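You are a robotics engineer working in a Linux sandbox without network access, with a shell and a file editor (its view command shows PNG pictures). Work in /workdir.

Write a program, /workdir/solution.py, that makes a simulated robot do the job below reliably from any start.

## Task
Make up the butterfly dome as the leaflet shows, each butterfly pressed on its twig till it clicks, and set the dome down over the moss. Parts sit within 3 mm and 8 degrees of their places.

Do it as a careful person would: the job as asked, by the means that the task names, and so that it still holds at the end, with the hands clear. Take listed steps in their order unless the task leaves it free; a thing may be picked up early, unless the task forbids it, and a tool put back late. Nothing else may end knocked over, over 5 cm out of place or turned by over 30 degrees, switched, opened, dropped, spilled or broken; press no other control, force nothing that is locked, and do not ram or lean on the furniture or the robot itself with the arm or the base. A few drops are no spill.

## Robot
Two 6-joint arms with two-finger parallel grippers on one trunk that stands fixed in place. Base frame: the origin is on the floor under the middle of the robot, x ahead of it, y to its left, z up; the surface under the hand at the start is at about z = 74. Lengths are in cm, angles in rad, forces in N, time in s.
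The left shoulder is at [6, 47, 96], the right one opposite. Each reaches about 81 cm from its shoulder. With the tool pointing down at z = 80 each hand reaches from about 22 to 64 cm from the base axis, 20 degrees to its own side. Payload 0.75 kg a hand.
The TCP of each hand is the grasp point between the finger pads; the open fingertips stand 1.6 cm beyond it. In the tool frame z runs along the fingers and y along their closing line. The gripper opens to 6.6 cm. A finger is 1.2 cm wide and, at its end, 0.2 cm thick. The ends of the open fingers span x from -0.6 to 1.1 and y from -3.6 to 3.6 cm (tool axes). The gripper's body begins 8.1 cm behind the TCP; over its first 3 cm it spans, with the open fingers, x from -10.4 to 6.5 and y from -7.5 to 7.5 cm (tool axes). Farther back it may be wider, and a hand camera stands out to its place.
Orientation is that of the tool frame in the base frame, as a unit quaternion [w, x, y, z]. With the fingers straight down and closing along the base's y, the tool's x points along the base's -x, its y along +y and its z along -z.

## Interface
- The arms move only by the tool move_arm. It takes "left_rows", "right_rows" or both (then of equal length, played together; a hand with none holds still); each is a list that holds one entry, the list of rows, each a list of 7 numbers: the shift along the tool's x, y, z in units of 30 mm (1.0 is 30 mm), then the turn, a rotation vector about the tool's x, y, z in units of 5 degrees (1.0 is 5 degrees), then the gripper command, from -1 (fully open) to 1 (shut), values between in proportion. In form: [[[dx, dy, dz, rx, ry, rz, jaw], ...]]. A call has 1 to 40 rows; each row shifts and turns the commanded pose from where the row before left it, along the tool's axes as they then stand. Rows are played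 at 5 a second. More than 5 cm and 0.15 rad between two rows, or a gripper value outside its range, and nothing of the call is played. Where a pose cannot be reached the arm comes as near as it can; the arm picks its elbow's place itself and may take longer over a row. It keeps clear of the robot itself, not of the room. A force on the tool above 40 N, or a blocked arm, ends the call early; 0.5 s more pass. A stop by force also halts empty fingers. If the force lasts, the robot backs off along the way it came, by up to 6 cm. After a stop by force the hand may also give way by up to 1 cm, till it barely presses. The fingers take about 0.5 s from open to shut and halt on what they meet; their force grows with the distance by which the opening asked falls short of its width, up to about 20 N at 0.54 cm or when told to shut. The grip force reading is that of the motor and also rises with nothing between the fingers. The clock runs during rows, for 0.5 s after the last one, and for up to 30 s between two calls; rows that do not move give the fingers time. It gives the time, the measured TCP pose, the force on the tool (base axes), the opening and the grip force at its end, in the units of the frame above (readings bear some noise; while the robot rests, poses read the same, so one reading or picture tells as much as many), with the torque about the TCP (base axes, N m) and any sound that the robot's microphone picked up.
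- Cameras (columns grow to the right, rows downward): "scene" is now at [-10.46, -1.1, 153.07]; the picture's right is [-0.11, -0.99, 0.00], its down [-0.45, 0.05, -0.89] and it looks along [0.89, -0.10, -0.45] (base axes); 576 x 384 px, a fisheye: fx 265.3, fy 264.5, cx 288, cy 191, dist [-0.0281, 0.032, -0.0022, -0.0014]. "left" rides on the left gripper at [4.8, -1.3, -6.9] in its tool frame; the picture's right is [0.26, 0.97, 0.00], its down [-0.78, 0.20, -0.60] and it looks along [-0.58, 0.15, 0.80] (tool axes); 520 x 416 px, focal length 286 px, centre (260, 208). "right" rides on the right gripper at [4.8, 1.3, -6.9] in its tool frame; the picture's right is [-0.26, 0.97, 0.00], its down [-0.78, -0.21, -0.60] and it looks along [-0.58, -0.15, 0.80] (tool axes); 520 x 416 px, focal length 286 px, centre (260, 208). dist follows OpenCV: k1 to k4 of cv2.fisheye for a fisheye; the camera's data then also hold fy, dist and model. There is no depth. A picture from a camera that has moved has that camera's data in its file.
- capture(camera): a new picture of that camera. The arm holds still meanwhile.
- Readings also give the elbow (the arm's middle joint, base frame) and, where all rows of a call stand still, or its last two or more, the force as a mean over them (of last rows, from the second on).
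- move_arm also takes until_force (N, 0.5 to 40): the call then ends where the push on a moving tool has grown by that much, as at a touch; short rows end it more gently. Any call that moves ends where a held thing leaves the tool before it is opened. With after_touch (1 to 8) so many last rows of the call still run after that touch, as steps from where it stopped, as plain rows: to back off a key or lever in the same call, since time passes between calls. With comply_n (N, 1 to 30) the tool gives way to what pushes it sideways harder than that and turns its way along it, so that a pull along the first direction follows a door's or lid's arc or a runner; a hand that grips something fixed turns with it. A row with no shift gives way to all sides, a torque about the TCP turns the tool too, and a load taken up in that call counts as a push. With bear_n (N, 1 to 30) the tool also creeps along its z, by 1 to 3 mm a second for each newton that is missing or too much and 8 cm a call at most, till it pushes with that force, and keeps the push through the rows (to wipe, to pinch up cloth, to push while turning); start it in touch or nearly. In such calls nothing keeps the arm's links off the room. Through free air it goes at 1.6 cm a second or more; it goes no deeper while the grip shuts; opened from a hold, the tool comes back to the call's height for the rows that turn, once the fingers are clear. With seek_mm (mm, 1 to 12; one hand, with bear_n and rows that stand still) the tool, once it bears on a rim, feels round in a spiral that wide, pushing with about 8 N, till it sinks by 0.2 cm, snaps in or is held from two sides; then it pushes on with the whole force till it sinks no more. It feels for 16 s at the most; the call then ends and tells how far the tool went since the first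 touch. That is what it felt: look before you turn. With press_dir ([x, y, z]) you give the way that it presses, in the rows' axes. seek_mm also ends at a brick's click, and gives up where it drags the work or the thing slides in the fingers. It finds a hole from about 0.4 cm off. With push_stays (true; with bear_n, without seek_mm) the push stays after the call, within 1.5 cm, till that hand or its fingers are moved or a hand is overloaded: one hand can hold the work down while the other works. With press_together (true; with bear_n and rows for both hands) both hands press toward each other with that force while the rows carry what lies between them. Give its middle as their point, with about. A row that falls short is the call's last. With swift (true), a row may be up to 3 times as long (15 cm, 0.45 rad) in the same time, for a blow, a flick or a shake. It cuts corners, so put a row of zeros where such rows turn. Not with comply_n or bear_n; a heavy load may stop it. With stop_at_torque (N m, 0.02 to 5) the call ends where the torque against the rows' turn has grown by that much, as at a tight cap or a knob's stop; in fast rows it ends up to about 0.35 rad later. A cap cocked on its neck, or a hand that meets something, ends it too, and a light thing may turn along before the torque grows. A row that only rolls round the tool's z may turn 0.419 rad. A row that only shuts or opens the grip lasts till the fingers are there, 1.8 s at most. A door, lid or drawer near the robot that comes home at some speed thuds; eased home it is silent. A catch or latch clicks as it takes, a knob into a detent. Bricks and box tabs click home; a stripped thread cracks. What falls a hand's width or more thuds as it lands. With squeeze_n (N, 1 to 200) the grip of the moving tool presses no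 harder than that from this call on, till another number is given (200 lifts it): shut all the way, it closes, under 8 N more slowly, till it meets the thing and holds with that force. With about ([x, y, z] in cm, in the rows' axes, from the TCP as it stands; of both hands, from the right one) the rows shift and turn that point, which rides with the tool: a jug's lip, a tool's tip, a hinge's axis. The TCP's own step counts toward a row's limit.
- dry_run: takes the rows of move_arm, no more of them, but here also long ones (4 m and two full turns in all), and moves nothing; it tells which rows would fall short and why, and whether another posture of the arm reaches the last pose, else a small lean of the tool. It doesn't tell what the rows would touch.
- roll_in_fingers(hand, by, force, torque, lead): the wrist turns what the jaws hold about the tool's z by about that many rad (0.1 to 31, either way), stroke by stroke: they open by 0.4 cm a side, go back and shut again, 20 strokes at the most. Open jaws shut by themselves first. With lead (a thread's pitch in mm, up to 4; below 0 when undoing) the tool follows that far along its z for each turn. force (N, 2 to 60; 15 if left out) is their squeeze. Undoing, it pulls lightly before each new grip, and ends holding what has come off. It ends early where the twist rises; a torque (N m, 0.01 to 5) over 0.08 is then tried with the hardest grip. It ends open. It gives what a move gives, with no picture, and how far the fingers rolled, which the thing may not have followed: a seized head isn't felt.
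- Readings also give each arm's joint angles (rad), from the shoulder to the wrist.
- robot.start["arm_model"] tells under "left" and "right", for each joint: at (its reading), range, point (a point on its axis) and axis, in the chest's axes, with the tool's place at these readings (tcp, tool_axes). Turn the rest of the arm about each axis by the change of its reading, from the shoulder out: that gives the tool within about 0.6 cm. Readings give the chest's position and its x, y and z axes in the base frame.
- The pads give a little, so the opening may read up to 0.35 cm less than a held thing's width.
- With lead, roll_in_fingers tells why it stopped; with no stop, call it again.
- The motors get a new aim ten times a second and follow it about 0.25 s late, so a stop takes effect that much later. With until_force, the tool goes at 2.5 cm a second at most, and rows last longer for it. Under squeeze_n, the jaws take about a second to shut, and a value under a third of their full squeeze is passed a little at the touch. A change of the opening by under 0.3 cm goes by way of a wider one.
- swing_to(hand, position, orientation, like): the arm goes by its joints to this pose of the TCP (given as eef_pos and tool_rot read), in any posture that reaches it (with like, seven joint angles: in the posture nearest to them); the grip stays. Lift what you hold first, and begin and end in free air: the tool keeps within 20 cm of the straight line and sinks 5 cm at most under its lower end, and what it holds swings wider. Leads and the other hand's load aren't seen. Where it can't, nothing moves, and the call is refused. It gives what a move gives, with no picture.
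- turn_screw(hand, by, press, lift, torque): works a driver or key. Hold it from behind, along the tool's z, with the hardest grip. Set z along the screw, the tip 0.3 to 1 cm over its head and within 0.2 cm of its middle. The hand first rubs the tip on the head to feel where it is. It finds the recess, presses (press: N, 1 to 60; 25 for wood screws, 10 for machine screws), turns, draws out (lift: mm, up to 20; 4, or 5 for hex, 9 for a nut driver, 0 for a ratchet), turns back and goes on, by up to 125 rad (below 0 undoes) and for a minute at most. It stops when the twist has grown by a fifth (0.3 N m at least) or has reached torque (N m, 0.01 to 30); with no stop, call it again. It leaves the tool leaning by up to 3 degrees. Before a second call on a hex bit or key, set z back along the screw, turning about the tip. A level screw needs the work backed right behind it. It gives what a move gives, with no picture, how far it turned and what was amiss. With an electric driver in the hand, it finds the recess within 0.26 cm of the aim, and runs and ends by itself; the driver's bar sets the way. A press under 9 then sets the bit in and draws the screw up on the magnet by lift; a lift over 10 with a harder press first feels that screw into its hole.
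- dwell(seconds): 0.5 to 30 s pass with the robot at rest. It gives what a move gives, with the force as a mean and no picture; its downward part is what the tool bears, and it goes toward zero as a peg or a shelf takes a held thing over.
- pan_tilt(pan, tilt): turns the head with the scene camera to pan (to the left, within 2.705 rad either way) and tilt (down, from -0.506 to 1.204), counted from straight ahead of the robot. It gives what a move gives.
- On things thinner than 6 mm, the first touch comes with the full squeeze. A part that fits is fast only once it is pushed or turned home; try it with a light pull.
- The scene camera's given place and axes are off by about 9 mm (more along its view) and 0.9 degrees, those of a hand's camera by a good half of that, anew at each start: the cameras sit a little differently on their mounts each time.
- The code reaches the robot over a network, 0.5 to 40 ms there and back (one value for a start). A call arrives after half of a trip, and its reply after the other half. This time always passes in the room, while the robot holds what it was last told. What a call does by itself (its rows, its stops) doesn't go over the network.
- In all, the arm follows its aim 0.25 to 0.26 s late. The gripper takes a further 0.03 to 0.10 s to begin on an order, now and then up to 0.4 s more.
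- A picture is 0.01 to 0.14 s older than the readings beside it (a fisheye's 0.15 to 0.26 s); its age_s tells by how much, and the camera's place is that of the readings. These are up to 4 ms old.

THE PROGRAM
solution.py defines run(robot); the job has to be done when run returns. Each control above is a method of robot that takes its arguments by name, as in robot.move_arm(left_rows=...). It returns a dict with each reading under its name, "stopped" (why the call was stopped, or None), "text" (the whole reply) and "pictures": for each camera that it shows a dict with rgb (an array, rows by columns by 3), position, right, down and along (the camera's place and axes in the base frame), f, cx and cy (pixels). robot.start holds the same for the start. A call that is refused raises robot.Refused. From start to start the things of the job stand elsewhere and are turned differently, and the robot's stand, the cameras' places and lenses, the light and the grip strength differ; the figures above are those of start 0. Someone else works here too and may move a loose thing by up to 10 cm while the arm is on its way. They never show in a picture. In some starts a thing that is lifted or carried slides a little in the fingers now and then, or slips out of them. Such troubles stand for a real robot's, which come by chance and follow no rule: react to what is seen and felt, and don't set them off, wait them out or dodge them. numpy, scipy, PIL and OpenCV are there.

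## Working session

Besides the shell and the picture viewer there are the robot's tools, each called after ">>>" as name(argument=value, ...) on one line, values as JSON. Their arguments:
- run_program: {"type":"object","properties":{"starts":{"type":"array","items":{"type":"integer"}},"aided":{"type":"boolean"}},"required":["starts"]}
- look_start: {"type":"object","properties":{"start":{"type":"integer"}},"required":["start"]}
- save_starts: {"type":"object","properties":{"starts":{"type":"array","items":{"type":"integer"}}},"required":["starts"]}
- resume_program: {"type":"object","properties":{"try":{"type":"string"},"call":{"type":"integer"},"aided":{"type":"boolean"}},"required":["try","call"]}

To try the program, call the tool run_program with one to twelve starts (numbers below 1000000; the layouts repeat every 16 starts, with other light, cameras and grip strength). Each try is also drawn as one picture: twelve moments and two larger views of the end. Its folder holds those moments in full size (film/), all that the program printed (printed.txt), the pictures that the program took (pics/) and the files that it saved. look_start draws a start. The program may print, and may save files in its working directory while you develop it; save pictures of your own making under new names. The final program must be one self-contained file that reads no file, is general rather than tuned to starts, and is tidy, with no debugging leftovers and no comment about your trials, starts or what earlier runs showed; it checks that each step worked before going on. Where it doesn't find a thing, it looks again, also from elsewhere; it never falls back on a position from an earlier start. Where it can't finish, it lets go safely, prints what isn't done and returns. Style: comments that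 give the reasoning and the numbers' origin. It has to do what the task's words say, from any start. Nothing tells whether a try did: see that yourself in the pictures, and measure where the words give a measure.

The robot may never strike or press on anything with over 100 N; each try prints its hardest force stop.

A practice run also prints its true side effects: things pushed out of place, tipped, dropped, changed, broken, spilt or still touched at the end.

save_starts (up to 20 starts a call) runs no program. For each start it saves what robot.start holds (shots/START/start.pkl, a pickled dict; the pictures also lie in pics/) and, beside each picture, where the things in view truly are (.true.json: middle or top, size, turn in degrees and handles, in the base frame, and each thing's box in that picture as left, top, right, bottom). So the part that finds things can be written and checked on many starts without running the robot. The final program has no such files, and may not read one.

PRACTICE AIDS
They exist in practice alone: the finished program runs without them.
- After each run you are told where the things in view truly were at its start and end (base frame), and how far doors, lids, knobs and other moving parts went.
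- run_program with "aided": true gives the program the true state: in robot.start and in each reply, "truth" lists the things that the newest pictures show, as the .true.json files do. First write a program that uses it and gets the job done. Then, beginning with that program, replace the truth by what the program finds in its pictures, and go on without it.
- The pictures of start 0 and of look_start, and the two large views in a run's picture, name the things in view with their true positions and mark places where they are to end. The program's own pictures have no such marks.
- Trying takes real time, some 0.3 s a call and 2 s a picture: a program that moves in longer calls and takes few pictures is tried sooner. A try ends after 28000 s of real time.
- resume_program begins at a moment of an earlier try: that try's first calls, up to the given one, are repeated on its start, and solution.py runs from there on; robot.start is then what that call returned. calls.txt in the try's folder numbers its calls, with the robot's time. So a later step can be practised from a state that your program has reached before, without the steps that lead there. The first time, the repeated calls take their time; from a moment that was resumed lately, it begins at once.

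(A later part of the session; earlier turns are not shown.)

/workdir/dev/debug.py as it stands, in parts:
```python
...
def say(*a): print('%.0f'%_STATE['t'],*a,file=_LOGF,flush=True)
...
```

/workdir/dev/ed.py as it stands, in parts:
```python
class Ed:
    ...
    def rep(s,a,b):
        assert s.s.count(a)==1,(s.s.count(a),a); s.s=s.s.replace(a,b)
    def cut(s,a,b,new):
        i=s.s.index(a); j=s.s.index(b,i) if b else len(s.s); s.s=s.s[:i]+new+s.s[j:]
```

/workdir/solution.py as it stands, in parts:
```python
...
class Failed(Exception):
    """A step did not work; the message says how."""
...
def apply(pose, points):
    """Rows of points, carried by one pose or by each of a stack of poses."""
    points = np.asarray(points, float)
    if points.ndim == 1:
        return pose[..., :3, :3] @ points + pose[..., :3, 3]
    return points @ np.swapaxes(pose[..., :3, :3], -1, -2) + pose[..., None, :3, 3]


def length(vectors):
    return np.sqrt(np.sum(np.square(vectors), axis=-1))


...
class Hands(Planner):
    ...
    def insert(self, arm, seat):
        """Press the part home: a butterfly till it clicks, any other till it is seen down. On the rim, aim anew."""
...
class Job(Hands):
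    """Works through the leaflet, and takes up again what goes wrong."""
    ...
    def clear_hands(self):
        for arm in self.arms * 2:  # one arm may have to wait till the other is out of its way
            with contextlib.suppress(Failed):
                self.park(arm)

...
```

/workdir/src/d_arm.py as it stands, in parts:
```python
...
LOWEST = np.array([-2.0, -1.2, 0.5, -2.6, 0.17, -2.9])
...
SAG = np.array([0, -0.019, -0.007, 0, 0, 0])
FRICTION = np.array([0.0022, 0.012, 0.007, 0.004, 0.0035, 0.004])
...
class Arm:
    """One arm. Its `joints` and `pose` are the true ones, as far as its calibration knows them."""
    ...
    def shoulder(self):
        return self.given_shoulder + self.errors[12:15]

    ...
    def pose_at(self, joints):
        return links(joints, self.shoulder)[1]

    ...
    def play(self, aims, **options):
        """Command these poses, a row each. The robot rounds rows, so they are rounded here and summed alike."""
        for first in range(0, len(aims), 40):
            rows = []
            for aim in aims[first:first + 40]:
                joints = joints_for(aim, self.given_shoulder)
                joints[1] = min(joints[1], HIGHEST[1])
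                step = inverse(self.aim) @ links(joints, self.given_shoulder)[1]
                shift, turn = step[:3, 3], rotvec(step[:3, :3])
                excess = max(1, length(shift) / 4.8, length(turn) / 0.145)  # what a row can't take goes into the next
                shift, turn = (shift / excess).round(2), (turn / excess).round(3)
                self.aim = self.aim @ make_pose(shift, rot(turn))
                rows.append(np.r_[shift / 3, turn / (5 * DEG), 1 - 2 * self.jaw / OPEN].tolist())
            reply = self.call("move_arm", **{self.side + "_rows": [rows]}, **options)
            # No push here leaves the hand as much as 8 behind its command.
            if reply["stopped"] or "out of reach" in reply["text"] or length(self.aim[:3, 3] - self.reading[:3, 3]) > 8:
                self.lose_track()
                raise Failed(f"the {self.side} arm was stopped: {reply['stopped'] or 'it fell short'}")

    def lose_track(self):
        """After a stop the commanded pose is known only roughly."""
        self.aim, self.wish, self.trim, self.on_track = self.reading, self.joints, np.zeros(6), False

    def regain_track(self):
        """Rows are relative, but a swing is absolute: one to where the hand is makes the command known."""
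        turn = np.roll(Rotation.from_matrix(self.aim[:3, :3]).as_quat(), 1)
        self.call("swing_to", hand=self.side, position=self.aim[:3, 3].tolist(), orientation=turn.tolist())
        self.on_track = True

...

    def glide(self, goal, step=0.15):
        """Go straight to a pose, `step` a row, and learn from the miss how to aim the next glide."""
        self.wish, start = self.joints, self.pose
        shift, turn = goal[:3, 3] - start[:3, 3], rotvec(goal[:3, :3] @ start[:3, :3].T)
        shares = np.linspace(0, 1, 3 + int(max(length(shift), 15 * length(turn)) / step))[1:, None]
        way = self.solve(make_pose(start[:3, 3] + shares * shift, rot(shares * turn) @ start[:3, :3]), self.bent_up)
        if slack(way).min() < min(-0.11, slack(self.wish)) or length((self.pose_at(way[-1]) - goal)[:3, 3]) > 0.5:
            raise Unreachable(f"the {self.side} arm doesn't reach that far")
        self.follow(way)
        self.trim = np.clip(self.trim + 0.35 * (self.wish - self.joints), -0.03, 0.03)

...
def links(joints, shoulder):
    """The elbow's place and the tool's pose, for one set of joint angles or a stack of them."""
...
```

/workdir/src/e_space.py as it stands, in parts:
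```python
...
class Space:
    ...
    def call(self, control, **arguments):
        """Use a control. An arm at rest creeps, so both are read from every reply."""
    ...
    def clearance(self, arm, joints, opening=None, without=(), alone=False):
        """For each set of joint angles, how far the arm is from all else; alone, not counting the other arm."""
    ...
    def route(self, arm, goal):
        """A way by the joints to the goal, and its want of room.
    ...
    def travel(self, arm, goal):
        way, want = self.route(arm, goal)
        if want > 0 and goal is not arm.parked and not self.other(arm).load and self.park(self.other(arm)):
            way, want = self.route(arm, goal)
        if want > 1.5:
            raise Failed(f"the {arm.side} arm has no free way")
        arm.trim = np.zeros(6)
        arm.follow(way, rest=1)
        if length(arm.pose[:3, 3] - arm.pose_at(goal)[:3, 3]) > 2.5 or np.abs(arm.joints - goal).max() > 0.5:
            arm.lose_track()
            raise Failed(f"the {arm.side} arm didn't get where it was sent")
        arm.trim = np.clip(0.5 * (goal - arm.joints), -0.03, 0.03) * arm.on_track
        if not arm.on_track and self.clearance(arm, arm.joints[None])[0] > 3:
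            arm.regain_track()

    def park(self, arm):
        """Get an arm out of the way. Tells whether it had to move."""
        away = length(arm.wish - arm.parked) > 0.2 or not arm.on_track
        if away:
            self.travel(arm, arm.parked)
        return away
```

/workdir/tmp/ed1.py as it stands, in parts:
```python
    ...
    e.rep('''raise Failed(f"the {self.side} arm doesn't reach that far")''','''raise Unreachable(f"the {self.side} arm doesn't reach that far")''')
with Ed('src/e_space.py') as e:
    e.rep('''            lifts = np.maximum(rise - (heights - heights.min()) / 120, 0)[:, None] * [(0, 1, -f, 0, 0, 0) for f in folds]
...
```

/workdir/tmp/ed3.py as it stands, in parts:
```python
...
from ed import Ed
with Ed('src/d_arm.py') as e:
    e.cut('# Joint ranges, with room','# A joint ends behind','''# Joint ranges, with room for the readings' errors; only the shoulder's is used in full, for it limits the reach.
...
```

>>> run_program(starts=[665,682,700,718,735,751,753,771,791,813,828,846])

```text
start 665: the program ran to its end; ended at 1174 s after 630 calls; force stops 0; side effects: none; picture: runs/033_start665/film.png
truly, at the start (base frame, cm): toadstool middle [30.5, 32.5, 77.2], turned -141.0 degrees; toadstool middle [26.8, 24.0, 76.1], turned 44.0 degrees; crystal point middle [51.7, 33.0, 77.8], turned -55.0 degrees; long twig middle [34.0, 19.5, 79.9], turned -90.0 degrees; long twig middle [46.0, 19.5, 79.9], turned -90.0 degrees; short twig middle [40.0, 19.5, 78.2], turned -90.0 degrees; clear dome middle [51.8, -16.5, 83.3], turned -90.0 degrees; blue butterfly middle [40.1, -11.5, 77.0], turned -90.0 degrees; orange butterfly middle [32.6, -20.0, 77.0], turned -90.0 degrees; yellow butterfly middle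 [32.6, -11.5, 77.0], turned -90.0 degrees; pink butterfly middle [40.1, -20.0, 77.0], turned -90.0 degrees; mossy base middle [44.5, 3.5, 76.3], turned -90.0 degrees; butterfly dome project board middle [43.5, 3.5, 75.3], turned -90.0 degrees; purple t-shirt middle [62.5, 54.4, 77.5], its own corners (two of the hem, then the upper outer ends) [[66.8, 54.4, 74.5], [62.5, 56.0, 74.5], [57.6, 62.4, 74.5], [63.6, 43.8, 74.7]], the middle of its top edge [57.5, 51.9, 74.5], 20% lying open; shirt basket middle [62.0, 54.0, 76.5], turned -90.0 degrees; butterfly dome leaflet middle [77.4, 6.4, 87.3], turned -81.0 degrees
truly, at the end (base frame, cm): toadstool middle [44.3, 3.5, 78.3], turned 91.0 degrees; toadstool middle [39.8, 3.5, 78.3], turned -174.0 degrees; crystal point middle [49.5, 3.5, 78.9], turned 150.0 degrees; long twig middle [47.0, 0.4, 80.9], turned 137.0 degrees; long twig middle [47.0, 6.6, 80.9], turned 138.0 degrees; short twig middle [42.4, 6.9, 79.2], turned -105.0 degrees; short twig middle [42.4, 0.1, 79.2], turned -146.0 degrees; clear dome middle [44.6, 3.6, 84.9], turned -77.0 degrees; blue butterfly middle [47.1, 6.6, 85.8], turned -90.0 degrees; orange butterfly middle [47.1, 0.4, 85.8], turned -90.0 degrees; yellow butterfly middle [42.4, 6.9, 82.4], turned -90.0 degrees; pink butterfly middle [42.5, 0.1, 82.4], turned -89.0 degrees

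start 682: the program ran to its end; ended at 1244 s after 672 calls; force stops 0; side effects: none; picture: runs/033_start682/film.png
truly, at the start (base frame, cm): toadstool middle [65.3, 21.1, 76.1], turned 63.0 degrees; toadstool middle [30.3, 1.9, 76.1], turned 48.0 degrees; crystal point middle [55.3, 10.8, 77.8], turned -51.0 degrees; long twig middle [39.0, 14.5, 79.9], turned -90.0 degrees; long twig middle [51.0, 14.5, 79.9], turned -90.0 degrees; short twig middle [57.0, 14.5, 78.2], turned -90.0 degrees; short twig middle [45.0, 14.5, 78.2], turned -90.0 degrees; clear dome middle [56.8, -21.5, 83.3], turned -90.0 degrees; blue butterfly middle [45.1, -16.5, 77.0], turned -90.0 degrees; orange butterfly middle [37.6, -25.0, 77.0], turned -90.0 degrees; yellow butterfly middle [37.6, -16.5, 77.0], turned -90.0 degrees; pink butterfly middle [45.1, -25.0, 77.0], turned -90.0 degrees; mossy base middle [49.5, -1.5, 76.3], turned -90.0 degrees; butterfly dome project board middle [48.5, -1.5, 75.3], turned -90.0 degrees; purple t-shirt middle [67.5, 49.4, 77.5], its own corners (two of the hem, then the upper outer ends) [[71.8, 49.4, 74.5], [67.5, 51.0, 74.5], [62.6, 57.4, 74.5], [68.6, 38.8, 74.7]], the middle of its top edge [62.5, 46.9, 74.5], 20% lying open; butterfly dome leaflet middle [81.3, -9.4, 87.3], turned -106.0 degrees
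truly, at the end (base frame, cm): toadstool middle [44.9, -1.5, 78.3], turned -173.0 degrees; crystal point middle [54.5, -1.4, 78.9], turned -150.0 degrees; long twig middle [52.1, -4.6, 80.9], turned -108.0 degrees; long twig middle [52.1, 1.6, 80.9], turned -102.0 degrees; short twig middle [47.4, 1.9, 79.2], turned -102.0 degrees; short twig middle [47.5, -4.9, 79.2], turned 167.0 degrees; clear dome middle [49.5, -1.5, 84.9], turned -99.0 degrees; blue butterfly middle [52.1, 1.6, 85.8], turned -90.0 degrees; orange butterfly middle [52.2, -4.6, 85.8], turned -90.0 degrees; yellow butterfly middle [47.5, 1.9, 82.4], turned -90.0 degrees; pink butterfly middle [47.6, -4.9, 82.4], turned -89.0 degrees
Trouble: the right arm was stopped: stopped in row 9 (right hand): the held thing left the tool; the commanded pose is now the measured one.

start 700: the program ran to its end; ended at 1245 s after 689 calls; force stops 0; side effects: none; picture: runs/033_start700/film.png
truly, at the start (base frame, cm): toadstool middle [36.5, 22.3, 77.2], turned -17.0 degrees; toadstool middle [63.8, -0.3, 77.2], turned -42.0 degrees; crystal point middle [45.9, 9.0, 77.8], turned -71.0 degrees; long twig middle [39.0, 14.5, 79.9], turned -90.0 degrees; long twig middle [51.0, 14.5, 79.9], turned -90.0 degrees; short twig middle [57.0, 14.5, 78.2], turned -90.0 degrees; short twig middle [45.0, 14.5, 78.2], turned -90.0 degrees; clear dome middle [59.4, -26.4, 83.3], turned 95.0 degrees; blue butterfly middle [45.1, -16.5, 77.0], turned -90.0 degrees; orange butterfly middle [37.6, -25.0, 77.0], turned -90.0 degrees; yellow butterfly middle [37.6, -16.5, 77.0], turned -90.0 degrees; pink butterfly middle [45.1, -25.0, 77.0], turned -90.0 degrees; mossy base middle [49.5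, -1.5, 76.3], turned -90.0 degrees; butterfly dome project board middle [48.5, -1.5, 75.3], turned -90.0 degrees
truly, at the end (base frame, cm): toadstool middle [44.9, -1.5, 78.3], turned 16.0 degrees; crystal point middle [54.6, -1.4, 78.9], turned -91.0 degrees; long twig middle [52.1, -4.5, 80.9], turned -93.0 degrees; long twig middle [52.1, 1.7, 80.9], turned -95.0 degrees; short twig middle [47.5, 1.9, 79.2], turned -101.0 degrees; short twig middle [47.5, -4.9, 79.2], turned 177.0 degrees; clear dome middle [49.6, -1.5, 84.9], turned 113.0 degrees; blue butterfly middle [52.1, 1.7, 85.8], turned -89.0 degrees; orange butterfly middle [52.1, -4.5, 85.8], turned -90.0 degrees; yellow butterfly middle [47.5, 1.9, 82.4], turned -90.0 degrees; pink butterfly middle [47.5, -4.9, 82.4], turned -90.0 degrees

start 718: the program ran to its end; ended at 1229 s after 692 calls; force stops 0; side effects: none; picture: runs/033_start718/film.png
truly, at the start (base frame, cm): toadstool middle [45.4, 26.7, 77.2], turned 16.0 degrees; toadstool middle [33.1, 4.0, 77.2], turned -129.0 degrees; crystal point middle [56.2, 30.8, 77.8], turned 161.0 degrees; long twig middle [39.0, 14.5, 79.9], turned -90.0 degrees; long twig middle [51.0, 14.5, 79.9], turned -90.0 degrees; short twig middle [57.0, 14.5, 78.2], turned -90.0 degrees; short twig middle [45.0, 14.5, 78.2], turned -90.0 degrees; clear dome middle [56.8, -21.5, 83.3], turned -90.0 degrees; blue butterfly middle [45.1, -16.5, 77.0], turned -90.0 degrees; orange butterfly middle [37.6, -25.0, 77.0], turned -90.0 degrees; yellow butterfly middle [37.6, -16.5, 77.0], turned -90.0 degrees; pink butterfly middle [45.1, -25.0, 77.0], turned -90.0 degrees; mossy base middle [49.5, -1.5, 76.3], turned -90.0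 degrees; butterfly dome project board middle [48.5, -1.5, 75.3], turned -90.0 degrees
truly, at the end (base frame, cm): toadstool middle [44.9, -1.5, 78.3], turned -135.0 degrees; crystal point middle [54.5, -1.5, 78.9], turned 89.0 degrees; long twig middle [52.1, -4.5, 80.9], turned -108.0 degrees; long twig middle [52.0, 1.6, 80.9], turned -101.0 degrees; short twig middle [47.4, 2.0, 79.2], turned -107.0 degrees; short twig middle [47.4, -4.8, 79.2], turned 178.0 degrees; clear dome middle [49.7, -1.5, 84.9], turned -76.0 degrees; blue butterfly middle [52.0, 1.6, 85.8], turned -89.0 degrees; orange butterfly middle [52.1, -4.5, 85.8], turned -89.0 degrees; yellow butterfly middle [47.5, 2.0, 82.4], turned -90.0 degrees; pink butterfly middle [47.5, -4.8, 82.4], turned -90.0 degrees

start 735: the program ran to its end; ended at 1360 s after 722 calls; force stops 0; side effects: none; picture: runs/033_start735/film.png
truly, at the start (base frame, cm): toadstool middle [44.6, 17.1, 77.2], turned 12.0 degrees; toadstool middle [44.6, -3.8, 77.2], turned -128.0 degrees; crystal point middle [61.9, 19.3, 77.8], turned 178.0 degrees; long twig middle [49.0, 14.5, 79.9], turned -90.0 degrees; long twig middle [61.0, 14.5, 79.9], turned -90.0 degrees; short twig middle [67.0, 14.5, 78.2], turned -90.0 degrees; short twig middle [55.0, 14.5, 78.2], turned -90.0 degrees; clear dome middle [66.8, -21.5, 83.3], turned -90.0 degrees; blue butterfly middle [55.1, -16.5, 77.0], turned -90.0 degrees; orange butterfly middle [47.6, -25.0, 77.0], turned -90.0 degrees; yellow butterfly middle [47.6, -16.5, 77.0], turned -90.0 degrees; pink butterfly middle [55.1, -25.0, 77.0], turned -90.0 degrees; butterfly dome project board middle [58.5, -1.5, 75.3], turned -90.0 degrees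; mossy base middle [59.5, -1.5, 76.3], turned -90.0 degrees
truly, at the end (base frame, cm): toadstool middle [54.8, -1.5, 78.3], turned 31.0 degrees; toadstool middle [59.3, -1.5, 78.3], turned -73.0 degrees; crystal point middle [64.5, -1.4, 78.9], turned -147.0 degrees; long twig middle [62.0, -4.6, 80.9], turned -105.0 degrees; long twig middle [62.0, 1.6, 80.9], turned -146.0 degrees; short twig middle [57.5, 1.9, 79.2], turned -121.0 degrees; short twig middle [57.4, -4.8, 79.2], turned -161.0 degrees; clear dome middle [59.6, -1.5, 84.9], turned -24.0 degrees; blue butterfly middle [62.1, 1.6, 85.8], turned -90.0 degrees; orange butterfly middle [62.1, -4.6, 85.8], turned -93.0 degrees; yellow butterfly middle [57.5, 1.9, 82.4], turned -91.0 degrees; pink butterfly middle [57.5, -4.8, 82.4], turned -90.0 degrees

start 751: the program ran to its end; ended at 1337 s after 727 calls; force stops 0; side effects: none; picture: runs/033_start751/film.png
truly, at the start (base frame, cm): toadstool middle [44.6, 17.1, 77.2], turned 12.0 degrees; toadstool middle [44.6, -3.8, 77.2], turned -128.0 degrees; crystal point middle [61.9, 19.3, 77.8], turned 178.0 degrees; long twig middle [49.0, 14.5, 79.9], turned -90.0 degrees; long twig middle [61.0, 14.5, 79.9], turned -90.0 degrees; short twig middle [67.0, 14.5, 78.2], turned -90.0 degrees; short twig middle [55.0, 14.5, 78.2], turned -90.0 degrees; clear dome middle [66.8, -21.5, 83.3], turned -90.0 degrees; blue butterfly middle [55.1, -16.5, 77.0], turned -90.0 degrees; orange butterfly middle [47.6, -25.0, 77.0], turned -90.0 degrees; yellow butterfly middle [47.6, -16.5, 77.0], turned -90.0 degrees; pink butterfly middle [55.1, -25.0, 77.0], turned -90.0 degrees; butterfly dome project board middle [58.5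, -1.5, 75.3], turned -90.0 degrees; mossy base middle [59.5, -1.5, 76.3], turned -90.0 degrees
truly, at the end (base frame, cm): toadstool middle [54.9, -1.5, 78.3], turned 35.0 degrees; toadstool middle [59.4, -1.5, 78.3], turned -66.0 degrees; crystal point middle [64.6, -1.5, 78.9], turned -147.0 degrees; long twig middle [62.1, -4.6, 80.9], turned -115.0 degrees; long twig middle [62.1, 1.6, 80.9], turned -151.0 degrees; short twig middle [57.4, 1.8, 79.2], turned -108.0 degrees; short twig middle [57.5, -4.9, 79.2], turned -161.0 degrees; clear dome middle [59.5, -1.6, 84.9], turned -87.0 degrees; blue butterfly middle [62.1, 1.6, 85.8], turned -90.0 degrees; orange butterfly middle [62.1, -4.6, 85.8], turned -92.0 degrees; yellow butterfly middle [57.5, 1.8, 82.4], turned -91.0 degrees; pink butterfly middle [57.5, -4.9, 82.4], turned -90.0 degrees

start 753: the program ran to its end; ended at 1236 s after 665 calls; force stops 0; side effects: none; picture: runs/033_start753/film.png
truly, at the start (base frame, cm): toadstool middle [52.3, 18.8, 77.2], turned 102.0 degrees; toadstool middle [68.3, 18.2, 77.2], turned 164.0 degrees; crystal point middle [57.3, 28.8, 77.8], turned 151.0 degrees; long twig middle [44.0, 14.5, 79.9], turned -90.0 degrees; long twig middle [56.0, 14.5, 79.9], turned -90.0 degrees; short twig middle [62.0, 14.5, 78.2], turned -90.0 degrees; short twig middle [50.0, 14.5, 78.2], turned -90.0 degrees; clear dome middle [61.8, -21.5, 83.3], turned -90.0 degrees; blue butterfly middle [50.1, -16.5, 77.0], turned -90.0 degrees; orange butterfly middle [42.6, -25.0, 77.0], turned -90.0 degrees; yellow butterfly middle [42.6, -16.5, 77.0], turned -90.0 degrees; pink butterfly middle [50.1, -25.0, 77.0], turned -90.0 degrees; mossy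 base middle [54.5, -1.5, 76.3], turned -90.0 degrees; butterfly dome project board middle [53.5, -1.5, 75.3], turned -90.0 degrees
truly, at the end (base frame, cm): toadstool middle [49.9, -1.6, 78.3], turned 152.0 degrees; crystal point middle [59.6, -1.6, 78.9], turned 93.0 degrees; long twig middle [57.1, -4.6, 80.9], turned -122.0 degrees; long twig middle [57.1, 1.5, 80.9], turned -92.0 degrees; short twig middle [52.5, 1.8, 79.2], turned -105.0 degrees; short twig middle [52.5, -4.9, 79.2], turned -172.0 degrees; clear dome middle [54.7, -1.6, 84.9], turned -62.0 degrees; blue butterfly middle [57.1, 1.5, 85.8], turned -91.0 degrees; orange butterfly middle [57.2, -4.6, 85.8], turned -91.0 degrees; yellow butterfly middle [52.5, 1.8, 82.4], turned -90.0 degrees; pink butterfly middle [52.6, -4.9, 82.4], turned -91.0 degrees
Trouble: the right arm was stopped: it fell short.

start 771: the program ran to its end; ended at 1260 s after 699 calls; force stops 0; side effects: none; picture: runs/033_start771/film.png
truly, at the start (base frame, cm): toadstool middle [30.5, -13.4, 75.1], turned 113.0 degrees; toadstool middle [39.8, 27.6, 76.1], turned -59.0 degrees; crystal point middle [37.1, 2.3, 77.8], turned -92.0 degrees; long twig middle [39.0, 9.5, 79.9], turned -90.0 degrees; long twig middle [51.0, 9.5, 79.9], turned -90.0 degrees; short twig middle [57.0, 9.5, 78.2], turned -90.0 degrees; short twig middle [45.0, 9.5, 78.2], turned -90.0 degrees; clear dome middle [56.8, -26.5, 83.3], turned -90.0 degrees; blue butterfly middle [45.1, -21.5, 77.0], turned -90.0 degrees; orange butterfly middle [37.6, -30.0, 77.0], turned -90.0 degrees; yellow butterfly middle [37.6, -21.5, 77.0], turned -90.0 degrees; pink butterfly middle [45.1, -30.0, 77.0], turned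 -90.0 degrees; mossy base middle [49.5, -6.5, 76.3], turned -90.0 degrees; butterfly dome project board middle [48.5, -6.5, 75.3], turned -90.0 degrees
truly, at the end (base frame, cm): toadstool middle [44.9, -6.6, 78.3], turned -114.0 degrees; crystal point middle [54.6, -6.5, 78.9], turned -90.0 degrees; long twig middle [52.1, -9.6, 80.9], turned -110.0 degrees; long twig middle [52.1, -3.4, 80.9], turned -81.0 degrees; short twig middle [47.5, -3.1, 79.2], turned -95.0 degrees; short twig middle [47.5, -9.9, 79.2], turned -96.0 degrees; clear dome middle [49.7, -6.4, 84.9], turned -67.0 degrees; blue butterfly middle [52.1, -3.4, 85.8], turned -90.0 degrees; orange butterfly middle [52.2, -9.6, 85.8], turned -90.0 degrees; yellow butterfly middle [47.5, -3.1, 82.4], turned -90.0 degrees; pink butterfly middle [47.5, -9.9, 82.4], turned -89.0 degrees

start 791: the program ran to its end; ended at 1331 s after 754 calls; force stops 0; side effects: none; picture: runs/033_start791/film.png
truly, at the start (base frame, cm): toadstool middle [28.1, 14.1, 77.2], turned -157.0 degrees; toadstool middle [60.3, 11.0, 76.1], turned -72.0 degrees; crystal point middle [25.6, 11.6, 74.8], turned 37.0 degrees; long twig middle [34.0, 14.5, 79.9], turned -90.0 degrees; long twig middle [46.0, 14.5, 79.9], turned -90.0 degrees; short twig middle [52.0, 14.5, 78.2], turned -90.0 degrees; short twig middle [40.0, 14.5, 78.2], turned -90.0 degrees; clear dome middle [51.8, -21.5, 83.3], turned -90.0 degrees; blue butterfly middle [40.1, -16.5, 77.0], turned -90.0 degrees; orange butterfly middle [32.6, -25.0, 77.0], turned -90.0 degrees; yellow butterfly middle [32.6, -16.5, 77.0], turned -90.0 degrees; pink butterfly middle [40.1, -25.0, 77.0], turned -90.0 degrees; mossy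 base middle [44.5, -1.5, 76.3], turned -90.0 degrees; butterfly dome project board middle [43.5, -1.5, 75.3], turned -90.0 degrees; purple t-shirt middle [62.5, 49.4, 77.5], its own corners (two of the hem, then the upper outer ends) [[66.8, 49.4, 74.5], [62.5, 51.0, 74.5], [57.6, 57.4, 74.5], [63.6, 38.8, 74.7]], the middle of its top edge [57.5, 46.9, 74.5], 20% lying open; shirt basket middle [62.0, 49.0, 76.5], turned -90.0 degrees
truly, at the end (base frame, cm): toadstool middle [39.8, -1.5, 78.3], turned 178.0 degrees; toadstool middle [44.3, -1.5, 78.3], turned -121.0 degrees; crystal point middle [49.5, -1.5, 78.9], turned -149.0 degrees; long twig middle [47.1, -4.6, 80.9], turned -103.0 degrees; long twig middle [47.0, 1.6, 80.9], turned -103.0 degrees; short twig middle [42.4, 1.9, 79.2], turned -102.0 degrees; short twig middle [42.4, -4.9, 79.2], turned 173.0 degrees; clear dome middle [44.5, -1.7, 84.9], turned -69.0 degrees; blue butterfly middle [47.0, 1.6, 85.8], turned -89.0 degrees; orange butterfly middle [47.1, -4.6, 85.8], turned -90.0 degrees; yellow butterfly middle [42.5, 1.9, 82.4], turned -89.0 degrees; pink butterfly middle [42.5, -4.9, 82.4], turned -88.0 degrees

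start 813: the program ran to its end; ended at 1258 s after 696 calls; force stops 0; side effects: none; picture: runs/033_start813/film.png
truly, at the start (base frame, cm): toadstool middle [44.2, 33.8, 75.3], turned 175.0 degrees; toadstool middle [57.5, -7.8, 77.2], turned -95.0 degrees; crystal point middle [55.4, 16.5, 77.8], turned -146.0 degrees; long twig middle [34.0, 14.5, 79.9], turned -90.0 degrees; long twig middle [46.0, 14.5, 79.9], turned -90.0 degrees; short twig middle [52.0, 14.5, 78.2], turned -90.0 degrees; short twig middle [40.0, 14.5, 78.2], turned -90.0 degrees; clear dome middle [54.4, -25.9, 83.3], turned -94.0 degrees; blue butterfly middle [40.1, -16.5, 77.0], turned -90.0 degrees; orange butterfly middle [32.6, -25.0, 77.0], turned -90.0 degrees; yellow butterfly middle [32.6, -16.5, 77.0], turned -90.0 degrees; pink butterfly middle [40.1, -25.0, 77.0], turned -90.0 degrees; mossy base middle [44.5, -1.5, 76.3], turned -90.0 degrees; butterfly dome project board middle [43.5, -1.5, 75.3], turned -90.0 degrees
truly, at the end (base frame, cm): toadstool middle [39.8, -1.4, 78.3], turned 68.0 degrees; toadstool middle [44.3, -1.3, 78.3], turned -45.0 degrees; crystal point middle [49.5, -1.3, 78.9], turned -90.0 degrees; long twig middle [47.0, -4.4, 80.9], turned -114.0 degrees; long twig middle [47.0, 1.7, 80.9], turned -96.0 degrees; short twig middle [42.4, 2.0, 79.2], turned -104.0 degrees; short twig middle [42.4, -4.8, 79.2], turned 172.0 degrees; clear dome middle [44.6, -1.4, 84.9], turned -66.0 degrees; blue butterfly middle [47.0, 1.7, 85.8], turned -89.0 degrees; orange butterfly middle [47.1, -4.4, 85.8], turned -90.0 degrees; yellow butterfly middle [42.4, 2.0, 82.4], turned -89.0 degrees; pink butterfly middle [42.5, -4.8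, 82.4], turned -90.0 degrees

start 828: the program ran to its end; ended at 1159 s after 623 calls; force stops 0; side effects: none; picture: runs/033_start828/film.png
truly, at the start (base frame, cm): toadstool middle [36.5, 22.3, 77.2], turned -17.0 degrees; toadstool middle [63.8, -0.3, 77.2], turned -42.0 degrees; crystal point middle [45.9, 9.0, 77.8], turned -71.0 degrees; long twig middle [39.0, 14.5, 79.9], turned -90.0 degrees; long twig middle [51.0, 14.5, 79.9], turned -90.0 degrees; short twig middle [57.0, 14.5, 78.2], turned -90.0 degrees; short twig middle [45.0, 14.5, 78.2], turned -90.0 degrees; clear dome middle [59.4, -26.4, 83.3], turned 95.0 degrees; blue butterfly middle [45.1, -16.5, 77.0], turned -90.0 degrees; orange butterfly middle [37.6, -25.0, 77.0], turned -90.0 degrees; yellow butterfly middle [37.6, -16.5, 77.0], turned -90.0 degrees; pink butterfly middle [45.1, -25.0, 77.0], turned -90.0 degrees; mossy base middle [49.5, -1.5, 76.3], turned -90.0 degrees; butterfly dome project board middle [48.5, -1.5, 75.3], turned -90.0 degrees
truly, at the end (base frame, cm): toadstool middle [44.7, -1.4, 78.3], turned 10.0 degrees; crystal point middle [54.4, -1.5, 78.9], turned -92.0 degrees; long twig middle [51.9, -4.6, 80.9], turned -96.0 degrees; long twig middle [52.0, 1.7, 80.9], turned -101.0 degrees; short twig middle [47.3, 2.0, 79.2], turned -106.0 degrees; short twig middle [47.3, -4.8, 79.2], turned 167.0 degrees; clear dome middle [49.4, -1.6, 84.9], turned 121.0 degrees; blue butterfly middle [52.0, 1.7, 85.8], turned -92.0 degrees; orange butterfly middle [52.0, -4.6, 85.8], turned -91.0 degrees; yellow butterfly middle [47.4, 2.0, 82.4], turned -90.0 degrees; pink butterfly middle [47.4, -4.8, 82.4], turned -91.0 degrees

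start 846: the program ran to its end; ended at 1201 s after 651 calls; force stops 0; side effects: none; picture: runs/033_start846/film.png
truly, at the start (base frame, cm): toadstool middle [45.4, 26.7, 77.2], turned 16.0 degrees; toadstool middle [33.1, 4.0, 77.2], turned -129.0 degrees; crystal point middle [56.2, 30.8, 77.8], turned 161.0 degrees; long twig middle [39.0, 14.5, 79.9], turned -90.0 degrees; long twig middle [51.0, 14.5, 79.9], turned -90.0 degrees; short twig middle [57.0, 14.5, 78.2], turned -90.0 degrees; short twig middle [45.0, 14.5, 78.2], turned -90.0 degrees; clear dome middle [56.8, -21.5, 83.3], turned -90.0 degrees; blue butterfly middle [45.1, -16.5, 77.0], turned -90.0 degrees; orange butterfly middle [37.6, -25.0, 77.0], turned -90.0 degrees; yellow butterfly middle [37.6, -16.5, 77.0], turned -90.0 degrees; pink butterfly middle [45.1, -25.0, 77.0], turned -90.0 degrees; mossy base middle [49.5, -1.5, 76.3], turned -90.0 degrees; butterfly dome project board middle [48.5, -1.5, 75.3], turned -90.0 degrees
truly, at the end (base frame, cm): toadstool middle [44.9, -1.5, 78.3], turned -128.0 degrees; crystal point middle [54.6, -1.5, 78.9], turned 31.0 degrees; long twig middle [52.0, -4.6, 80.9], turned -107.0 degrees; long twig middle [52.1, 1.6, 80.9], turned -98.0 degrees; short twig middle [47.5, 1.9, 79.2], turned -106.0 degrees; short twig middle [47.5, -4.9, 79.2], turned 166.0 degrees; clear dome middle [49.7, -1.5, 84.9], turned -71.0 degrees; blue butterfly middle [52.1, 1.6, 85.8], turned -91.0 degrees; orange butterfly middle [52.1, -4.6, 85.8], turned -91.0 degrees; yellow butterfly middle [47.5, 1.9, 82.4], turned -90.0 degrees; pink butterfly middle [47.5, -4.9, 82.4], turned -89.0 degrees
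```

```bash
cd /workdir; grep FAILED runs/033_*/trace.txt | sed 's/runs.033_start//; s/.trace.txt//' | cut -c1-130; grep -B4 -A1 "TEXT.*left the tool" runs/033_start682/trace.txt | grep -v snap | cut -c1-200; awk '/left the tool/{f=1} f' runs/033_start682/trace.txt | grep -E "found" ; grep -B4 -A3 "TEXT.*out of reach" runs/033_start753/trace.txt | cut -c1-220; grep -h "TEXT.*out of reach" runs/032*/trace.txt | cut -c1-220; for s in 665 682 700 718 735 751 753 771 791 813 828 846; do echo -n "$s snaps $(grep -c 'heard.*snap' runs/033_start$s/trace.txt) thuds $(grep -c 'heard.*thud' runs/033_start$s/trace.txt); "; done
```

```text
682:870 FAILED the right hand has nowhere to look from
682:1102 FAILED the right arm was stopped: stopped in row 9 (right hand): the held thing left the tool; the commanded pose is now 
753:756 FAILED the right arm was stopped: it fell short
1099     glide r to [ 56.41 -21.88  78.03] miss(r,t,z mm) [-1.9  1.3 -4.6] F [2.6, 1.8, -8.7] w 2.69 call 592
1099   fit 159 dome [0.73] [215] [ 55.96 -21.86  77.65] lean 1.0 yaw -6 moved [-0.23  0.06  0.05] 
1099 BRING call 593
1102   TEXT ['stopped in row 9 (right hand): the held thing left the tool; the commanded pose is now the measured one']
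1102 FAILED the right arm was stopped: stopped in row 9 (right hand): the held thing left the tool; the commanded pose is now the measured one
1145    found dome [ 56.55 -21.42  75.01] lean 0.0 yaw -6
741   fit 98 dome [0.81] [54] [ 61.15 -21.24  75.02] lean 0.2 yaw -4 moved [-0.01 -0.02 -0.  ] 
741 PLAN yellow butterfly on the front left twig from [ 41.84 -16.38  77.36] 0.62 right [ 41.79 -16.71  78.07] tilt 44 head 33 yellow b 0.2s
741 GRASP call 399
748   travel left [ 33.33  35.51 111.88] tilt -3 head -23 miss [ 0.06  0.04 -0.1 ] q [-0.4  -0.15  1.55  0.    1.8   0.  ] call 400
756   TEXT ["right hand out of reach, approached as far as the arm can: row 37 (row 37: the arm can't take that pose from this posture; short by 0.8 cm and 0.052 rad)"]
756 FAILED the right arm was stopped: it fell short
756 RELEASE call 401
758     glide r to [ 40.39 -15.1   84.73] miss(r,t,z mm) [ 4.2  1.7 13. ] F [6.4, 6.1, -5.4] w 5.1 call 403
855   TEXT ["right hand out of reach, approached as far as the arm can: row 37 (row 37: the arm can't take that pose from this posture; short by 0.5 cm and 0.035 rad)"]
665 snaps 4 thuds 0; 682 snaps 4 thuds 0; 700 snaps 4 thuds 0; 718 snaps 4 thuds 0; 735 snaps 4 thuds 0; 751 snaps 4 thuds 0; 753 snaps 4 thuds 0; 771 snaps 4 thuds 0; 791 snaps 4 thuds 0; 813 snaps 4 thuds 0; 828 snaps 4 thuds 0; 846 snaps 4 thuds 0; 
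```

```bash
cd /workdir; python - <<'E'
import sys; sys.path.insert(0,'dev')
from ed import Ed
with Ed('src/d_arm.py') as e:
    e.cut("    def regain_track(self):","    def glide(",'''    def swing_to_aim(self, **options):
        """Rows are relative, but a swing is absolute, so it makes the command known again."""
        turn = np.roll(Rotation.from_matrix(self.aim[:3, :3]).as_quat(), 1)
        reply = self.call("swing_to", hand=self.side, position=self.aim[:3, 3].tolist(), orientation=turn.tolist(),
                          **options)
        self.on_track = True
        self.check_arrival(reply)

    def follow(self, way, rest=0):
        """Go through these joint angles, each joint commanded ahead by what friction takes from it."""
        aims = []
        for joints in way:
            wrist_flips = joints[4] * self.wish[4] < 0
            self.sense = np.clip(self.sense + 4 * (joints - self.wish) / FRICTION, -1, 1)
            self.wish = joints
            lead = SAG + self.sense * FRICTION
            lead[1] *= length(apply(self.pose_at(joints), [0, 0, -10])[:2] - self.shoulder[:2]) / 54
            motors = joints - self.errors[:6] + lead + self.trim
            aims.append(links(motors, self.given_shoulder)[1])
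            if wrist_flips:  # rows can stick where the wrist is straight, but a swing goes by the joints
                self.play(aims[:-1])
                self.aim, aims = aims[-1], aims[-1:]
                self.swing_to_aim(like=np.insert(motors, 2, 0).tolist())  # the robot counts a third, fixed joint
        self.play(aims + aims[-1:] * rest)

''')
    e.cut('''            reply = self.call("move_arm", **{self.side + "_rows": [rows]}, **options)''',"    def lose_track",'''            self.check_arrival(self.call("move_arm", **{self.side + "_rows": [rows]}, **options))

    def check_arrival(self, reply):
        # No push here leaves the hand as much as 8 behind its command.
        if reply["stopped"] or "out of reach" in reply["text"] or length(self.aim[:3, 3] - self.reading[:3, 3]) > 8:
            self.lose_track()
            raise Failed(f"the {self.side} arm was stopped: {reply['stopped'] or 'it fell short'}")

''')
with Ed('src/e_space.py') as e:
    e.rep("arm.regain_track()","arm.swing_to_aim()")
    e.rep("""        arm.follow(way, rest=1)
""","""        bends = np.abs(way[:, 4])
        arm.follow(way[bends > min(LOWEST[4], bends[0], bends[-1]) - 0.01], rest=1)  # through straight in one step
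""")
E
cat > dev/e14.py <<'E'

def run(robot):
    job=Job(robot); rng=np.random.default_rng(int(abs(robot.start['right_eef_pos'][0]*7919)))
    for arm in job.arms: job.park(arm)
    n=bad=0
    _sw=Arm.swing_to_aim
    def sw(s,**k):
        t=_STATE['t']; q=s.motors; _sw(s,**k)
        if k: say('SWING',s.side,'%.1fs'%(_STATE['t']-t),'from',q,'miss',(s.motors-np.delete(k['like'],2)).round(3)*1000, 'w',s.opening)
    Arm.swing_to_aim=sw
    for arm in job.arms:
        for k in range(14):
            for _ in range(2000):
                q=np.array([-arm.sign*rng.uniform(.3,1.1),rng.uniform(-.2,.6),rng.uniform(1.4,2.7),rng.uniform(-1,1),(-1)**(k+1)*rng.uniform(.2,.8),rng.uniform(-1,1)])
                if job.clearance(arm,q[None])[0]>3 and job.route(arm,q)[1]<=0: break
            n+=1; arm.jaw=3
            try: job.travel(arm,q)
            except Failed as f: bad+=1; print(f)
        job.clear_hands()
    print(n,bad)
E
cat src/*.py dev/e14.py dev/debug.py > solution.py; awk 'length>120{print FILENAME": "FNR": "length}' src/*.py
```

```text
(no output)
```

>>> run_program(starts=[1,6,12], aided=true)

```text
start 1: the program ran to its end; ended at 266 s after 90 calls; force stops 0; side effects: none; picture: runs/034_start1/film.png
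truly, at the start (base frame, cm): toadstool middle [52.3, 18.8, 77.2], turned 102.0 degrees; toadstool middle [68.3, 18.2, 77.2], turned 164.0 degrees; crystal point middle [57.3, 28.8, 77.8], turned 151.0 degrees; long twig middle [44.0, 14.5, 79.9], turned -90.0 degrees; long twig middle [56.0, 14.5, 79.9], turned -90.0 degrees; short twig middle [62.0, 14.5, 78.2], turned -90.0 degrees; short twig middle [50.0, 14.5, 78.2], turned -90.0 degrees; clear dome middle [61.8, -21.5, 83.3], turned -90.0 degrees; blue butterfly middle [50.1, -16.5, 77.0], turned -90.0 degrees; orange butterfly middle [42.6, -25.0, 77.0], turned -90.0 degrees; yellow butterfly middle [42.6, -16.5, 77.0], turned -90.0 degrees; pink butterfly middle [50.1, -25.0, 77.0], turned -90.0 degrees; mossy base middle [54.5, -1.5, 76.3], turned -90.0 degrees; butterfly dome project board middle [53.5, -1.5, 75.3], turned -90.0 degrees
truly, at the end (base frame, cm): toadstool middle [52.3, 18.8, 77.2], turned 102.0 degrees; toadstool middle [68.3, 18.2, 77.2], turned 164.0 degrees; crystal point middle [57.3, 28.8, 77.8], turned 151.0 degrees; long twig middle [44.0, 14.5, 79.9], turned -90.0 degrees; long twig middle [56.0, 14.5, 79.9], turned -90.0 degrees; short twig middle [62.0, 14.5, 78.2], turned -90.0 degrees; short twig middle [50.0, 14.5, 78.2], turned -90.0 degrees; clear dome middle [61.8, -21.5, 83.3], turned -90.0 degrees; blue butterfly middle [50.1, -16.5, 77.0], turned -90.0 degrees; orange butterfly middle [42.6, -25.0, 77.0], turned -90.0 degrees; yellow butterfly middle [42.6, -16.5, 77.0], turned -90.0 degrees; pink butterfly middle [50.1, -25.0, 77.0], turned -90.0 degrees
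the left arm didn't get where it was sent
28 1

start 6: the program ran to its end; ended at 253 s after 90 calls; force stops 0; side effects: none; picture: runs/034_start6/film.png
truly, at the start (base frame, cm): toadstool middle [30.0, 16.2, 77.2], turned -171.0 degrees; toadstool middle [55.7, 11.0, 77.2], turned 102.0 degrees; crystal point middle [55.3, 26.1, 77.8], turned 179.0 degrees; long twig middle [34.0, 19.5, 79.9], turned -90.0 degrees; long twig middle [46.0, 19.5, 79.9], turned -90.0 degrees; short twig middle [40.0, 19.5, 78.2], turned -90.0 degrees; clear dome middle [51.8, -16.5, 83.3], turned -90.0 degrees; blue butterfly middle [40.1, -11.5, 77.0], turned -90.0 degrees; orange butterfly middle [32.6, -20.0, 77.0], turned -90.0 degrees; yellow butterfly middle [32.6, -11.5, 77.0], turned -90.0 degrees; pink butterfly middle [40.1, -20.0, 77.0], turned -90.0 degrees; mossy base middle [44.5, 3.5, 76.3], turned -90.0 degrees; butterfly dome project board middle [43.5, 3.5, 75.3], turned -90.0 degrees
truly, at the end (base frame, cm): toadstool middle [30.0, 16.2, 77.2], turned -171.0 degrees; toadstool middle [55.7, 11.0, 77.2], turned 102.0 degrees; crystal point middle [55.3, 26.1, 77.8], turned 179.0 degrees; long twig middle [34.0, 19.5, 79.9], turned -90.0 degrees; long twig middle [46.0, 19.5, 79.9], turned -90.0 degrees; short twig middle [40.0, 19.5, 78.2], turned -90.0 degrees; clear dome middle [51.8, -16.5, 83.3], turned -90.0 degrees; blue butterfly middle [40.1, -11.5, 77.0], turned -90.0 degrees; orange butterfly middle [32.6, -20.0, 77.0], turned -90.0 degrees; yellow butterfly middle [32.6, -11.5, 77.0], turned -90.0 degrees; pink butterfly middle [40.1, -20.0, 77.0], turned -90.0 degrees
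28 0

start 12: the program ran to its end; ended at 249 s after 90 calls; force stops 0; side effects: none; picture: runs/034_start12/film.png
truly, at the start (base frame, cm): toadstool middle [36.5, 22.3, 77.2], turned -17.0 degrees; toadstool middle [63.8, -0.3, 77.2], turned -42.0 degrees; crystal point middle [45.9, 9.0, 77.8], turned -71.0 degrees; long twig middle [39.0, 14.5, 79.9], turned -90.0 degrees; long twig middle [51.0, 14.5, 79.9], turned -90.0 degrees; short twig middle [57.0, 14.5, 78.2], turned -90.0 degrees; short twig middle [45.0, 14.5, 78.2], turned -90.0 degrees; clear dome middle [59.4, -26.4, 83.3], turned 95.0 degrees; blue butterfly middle [45.1, -16.5, 77.0], turned -90.0 degrees; orange butterfly middle [37.6, -25.0, 77.0], turned -90.0 degrees; yellow butterfly middle [37.6, -16.5, 77.0], turned -90.0 degrees; pink butterfly middle [45.1, -25.0, 77.0], turned -90.0 degrees; mossy base middle [49.5, -1.5, 76.3], turned -90.0 degrees; butterfly dome project board middle [48.5, -1.5, 75.3], turned -90.0 degrees
truly, at the end (base frame, cm): toadstool middle [36.5, 22.3, 77.2], turned -17.0 degrees; toadstool middle [63.8, -0.3, 77.2], turned -42.0 degrees; crystal point middle [45.9, 9.0, 77.8], turned -71.0 degrees; long twig middle [39.0, 14.5, 79.9], turned -90.0 degrees; long twig middle [51.0, 14.5, 79.9], turned -90.0 degrees; short twig middle [57.0, 14.5, 78.2], turned -90.0 degrees; short twig middle [45.0, 14.5, 78.2], turned -90.0 degrees; clear dome middle [59.4, -26.4, 83.3], turned 95.0 degrees; blue butterfly middle [45.1, -16.5, 77.0], turned -90.0 degrees; orange butterfly middle [37.6, -25.0, 77.0], turned -90.0 degrees; yellow butterfly middle [37.6, -16.5, 77.0], turned -90.0 degrees; pink butterfly middle [45.1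, -25.0, 77.0], turned -90.0 degrees
28 0
```

```bash
cd /workdir; grep -h SWING runs/034_start6/trace.txt | head -5; grep -h TEXT runs/034_*/trace.txt | sed 's/^[0-9]* //' | sort | uniq -c | cut -c1-250| head; grep -B4 -A3 FAILED runs/034_start1/trace.txt | cut -c1-200; grep -h SWING runs/034_*/trace.txt | sed 's/.*miss \[//; s/\].*//' | python -c "
import sys,numpy as np; A=np.loadtxt(sys.stdin); print(len(A),np.abs(A).max(0))"; grep -h SWING runs/034_*/trace.txt | awk '{print $4}' | sort | uniq -c
```

```text
18 SWING left 1.1s from [-0.89  0.2   1.85 -0.08  0.17  0.16] miss [  3.   7.   5.  34.  14. -31.] w 3.02
25 SWING left 1.1s from [-0.78  0.02  1.86  0.25 -0.17  0.06] miss [  1.  25.  11.  14.  -5. -14.] w 3.02
31 SWING left 1.1s from [-0.68 -0.09  1.72  0.59  0.17  0.06] miss [  2.   5.  10.  25.   8. -22.] w 3.02
39 SWING left 1.1s from [-0.73  0.12  1.6   0.09 -0.17 -0.12] miss [  2.   6.   5. -23.   1.  22.] w 3.02
50 SWING left 1.1s from [-0.56  0.02  1.74  0.01  0.18 -0.16] miss [  1.  26.   6.  23.   3. -23.] w 3.02
88   travel left [ 44.08   9.41 103.69] tilt 33 head -61 miss [-0.06 -0.06 -0.05] q [-0.65  0.2   2.1   0.52 -0.75  0.62] call 31
93 SWING left 1.1s from [-0.79  0.15  1.87  0.73 -0.17  0.79] miss [  1.  27.  16. -40.  -6.  47.] w 2.99
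96   travel left [ 46.37  11.31 108.82] tilt -24 head -154 miss [ 0.05  0.03 -0.23] q [-0.9   0.11  1.66  0.93  0.64  0.91] call 34
103 SWING left 4.2s from [-0.59  0.15  1.65  0.88  0.18  0.83] miss [   -0.     8.     8. -3144.   344. -3127.] w 2.99
105 FAILED the left arm didn't get where it was sent
118   travel left [41.74 21.05 99.06] tilt 34 head -43 miss [-0.07  0.12  0.05] q [-0.69 -0.05  2.    0.25  0.57 -0.03] call 40
122 SWING left 1.1s from [-0.53  0.04  1.98  0.48  0.17 -0.2 ] miss [ -0.   7.  11.  53.  12. -53.] w 2.99
126   travel left [ 53.85  20.79 110.41] tilt 75 head -48 miss [ 0.01  0.01 -0.08] q [-0.31  0.16  1.95  0.79 -0.79 -0.41] call 43
83 [   5.   33.   18. 3144.  344. 3127.]
      2 1.0s
     77 1.1s
      3 1.2s
      1 4.2s
```

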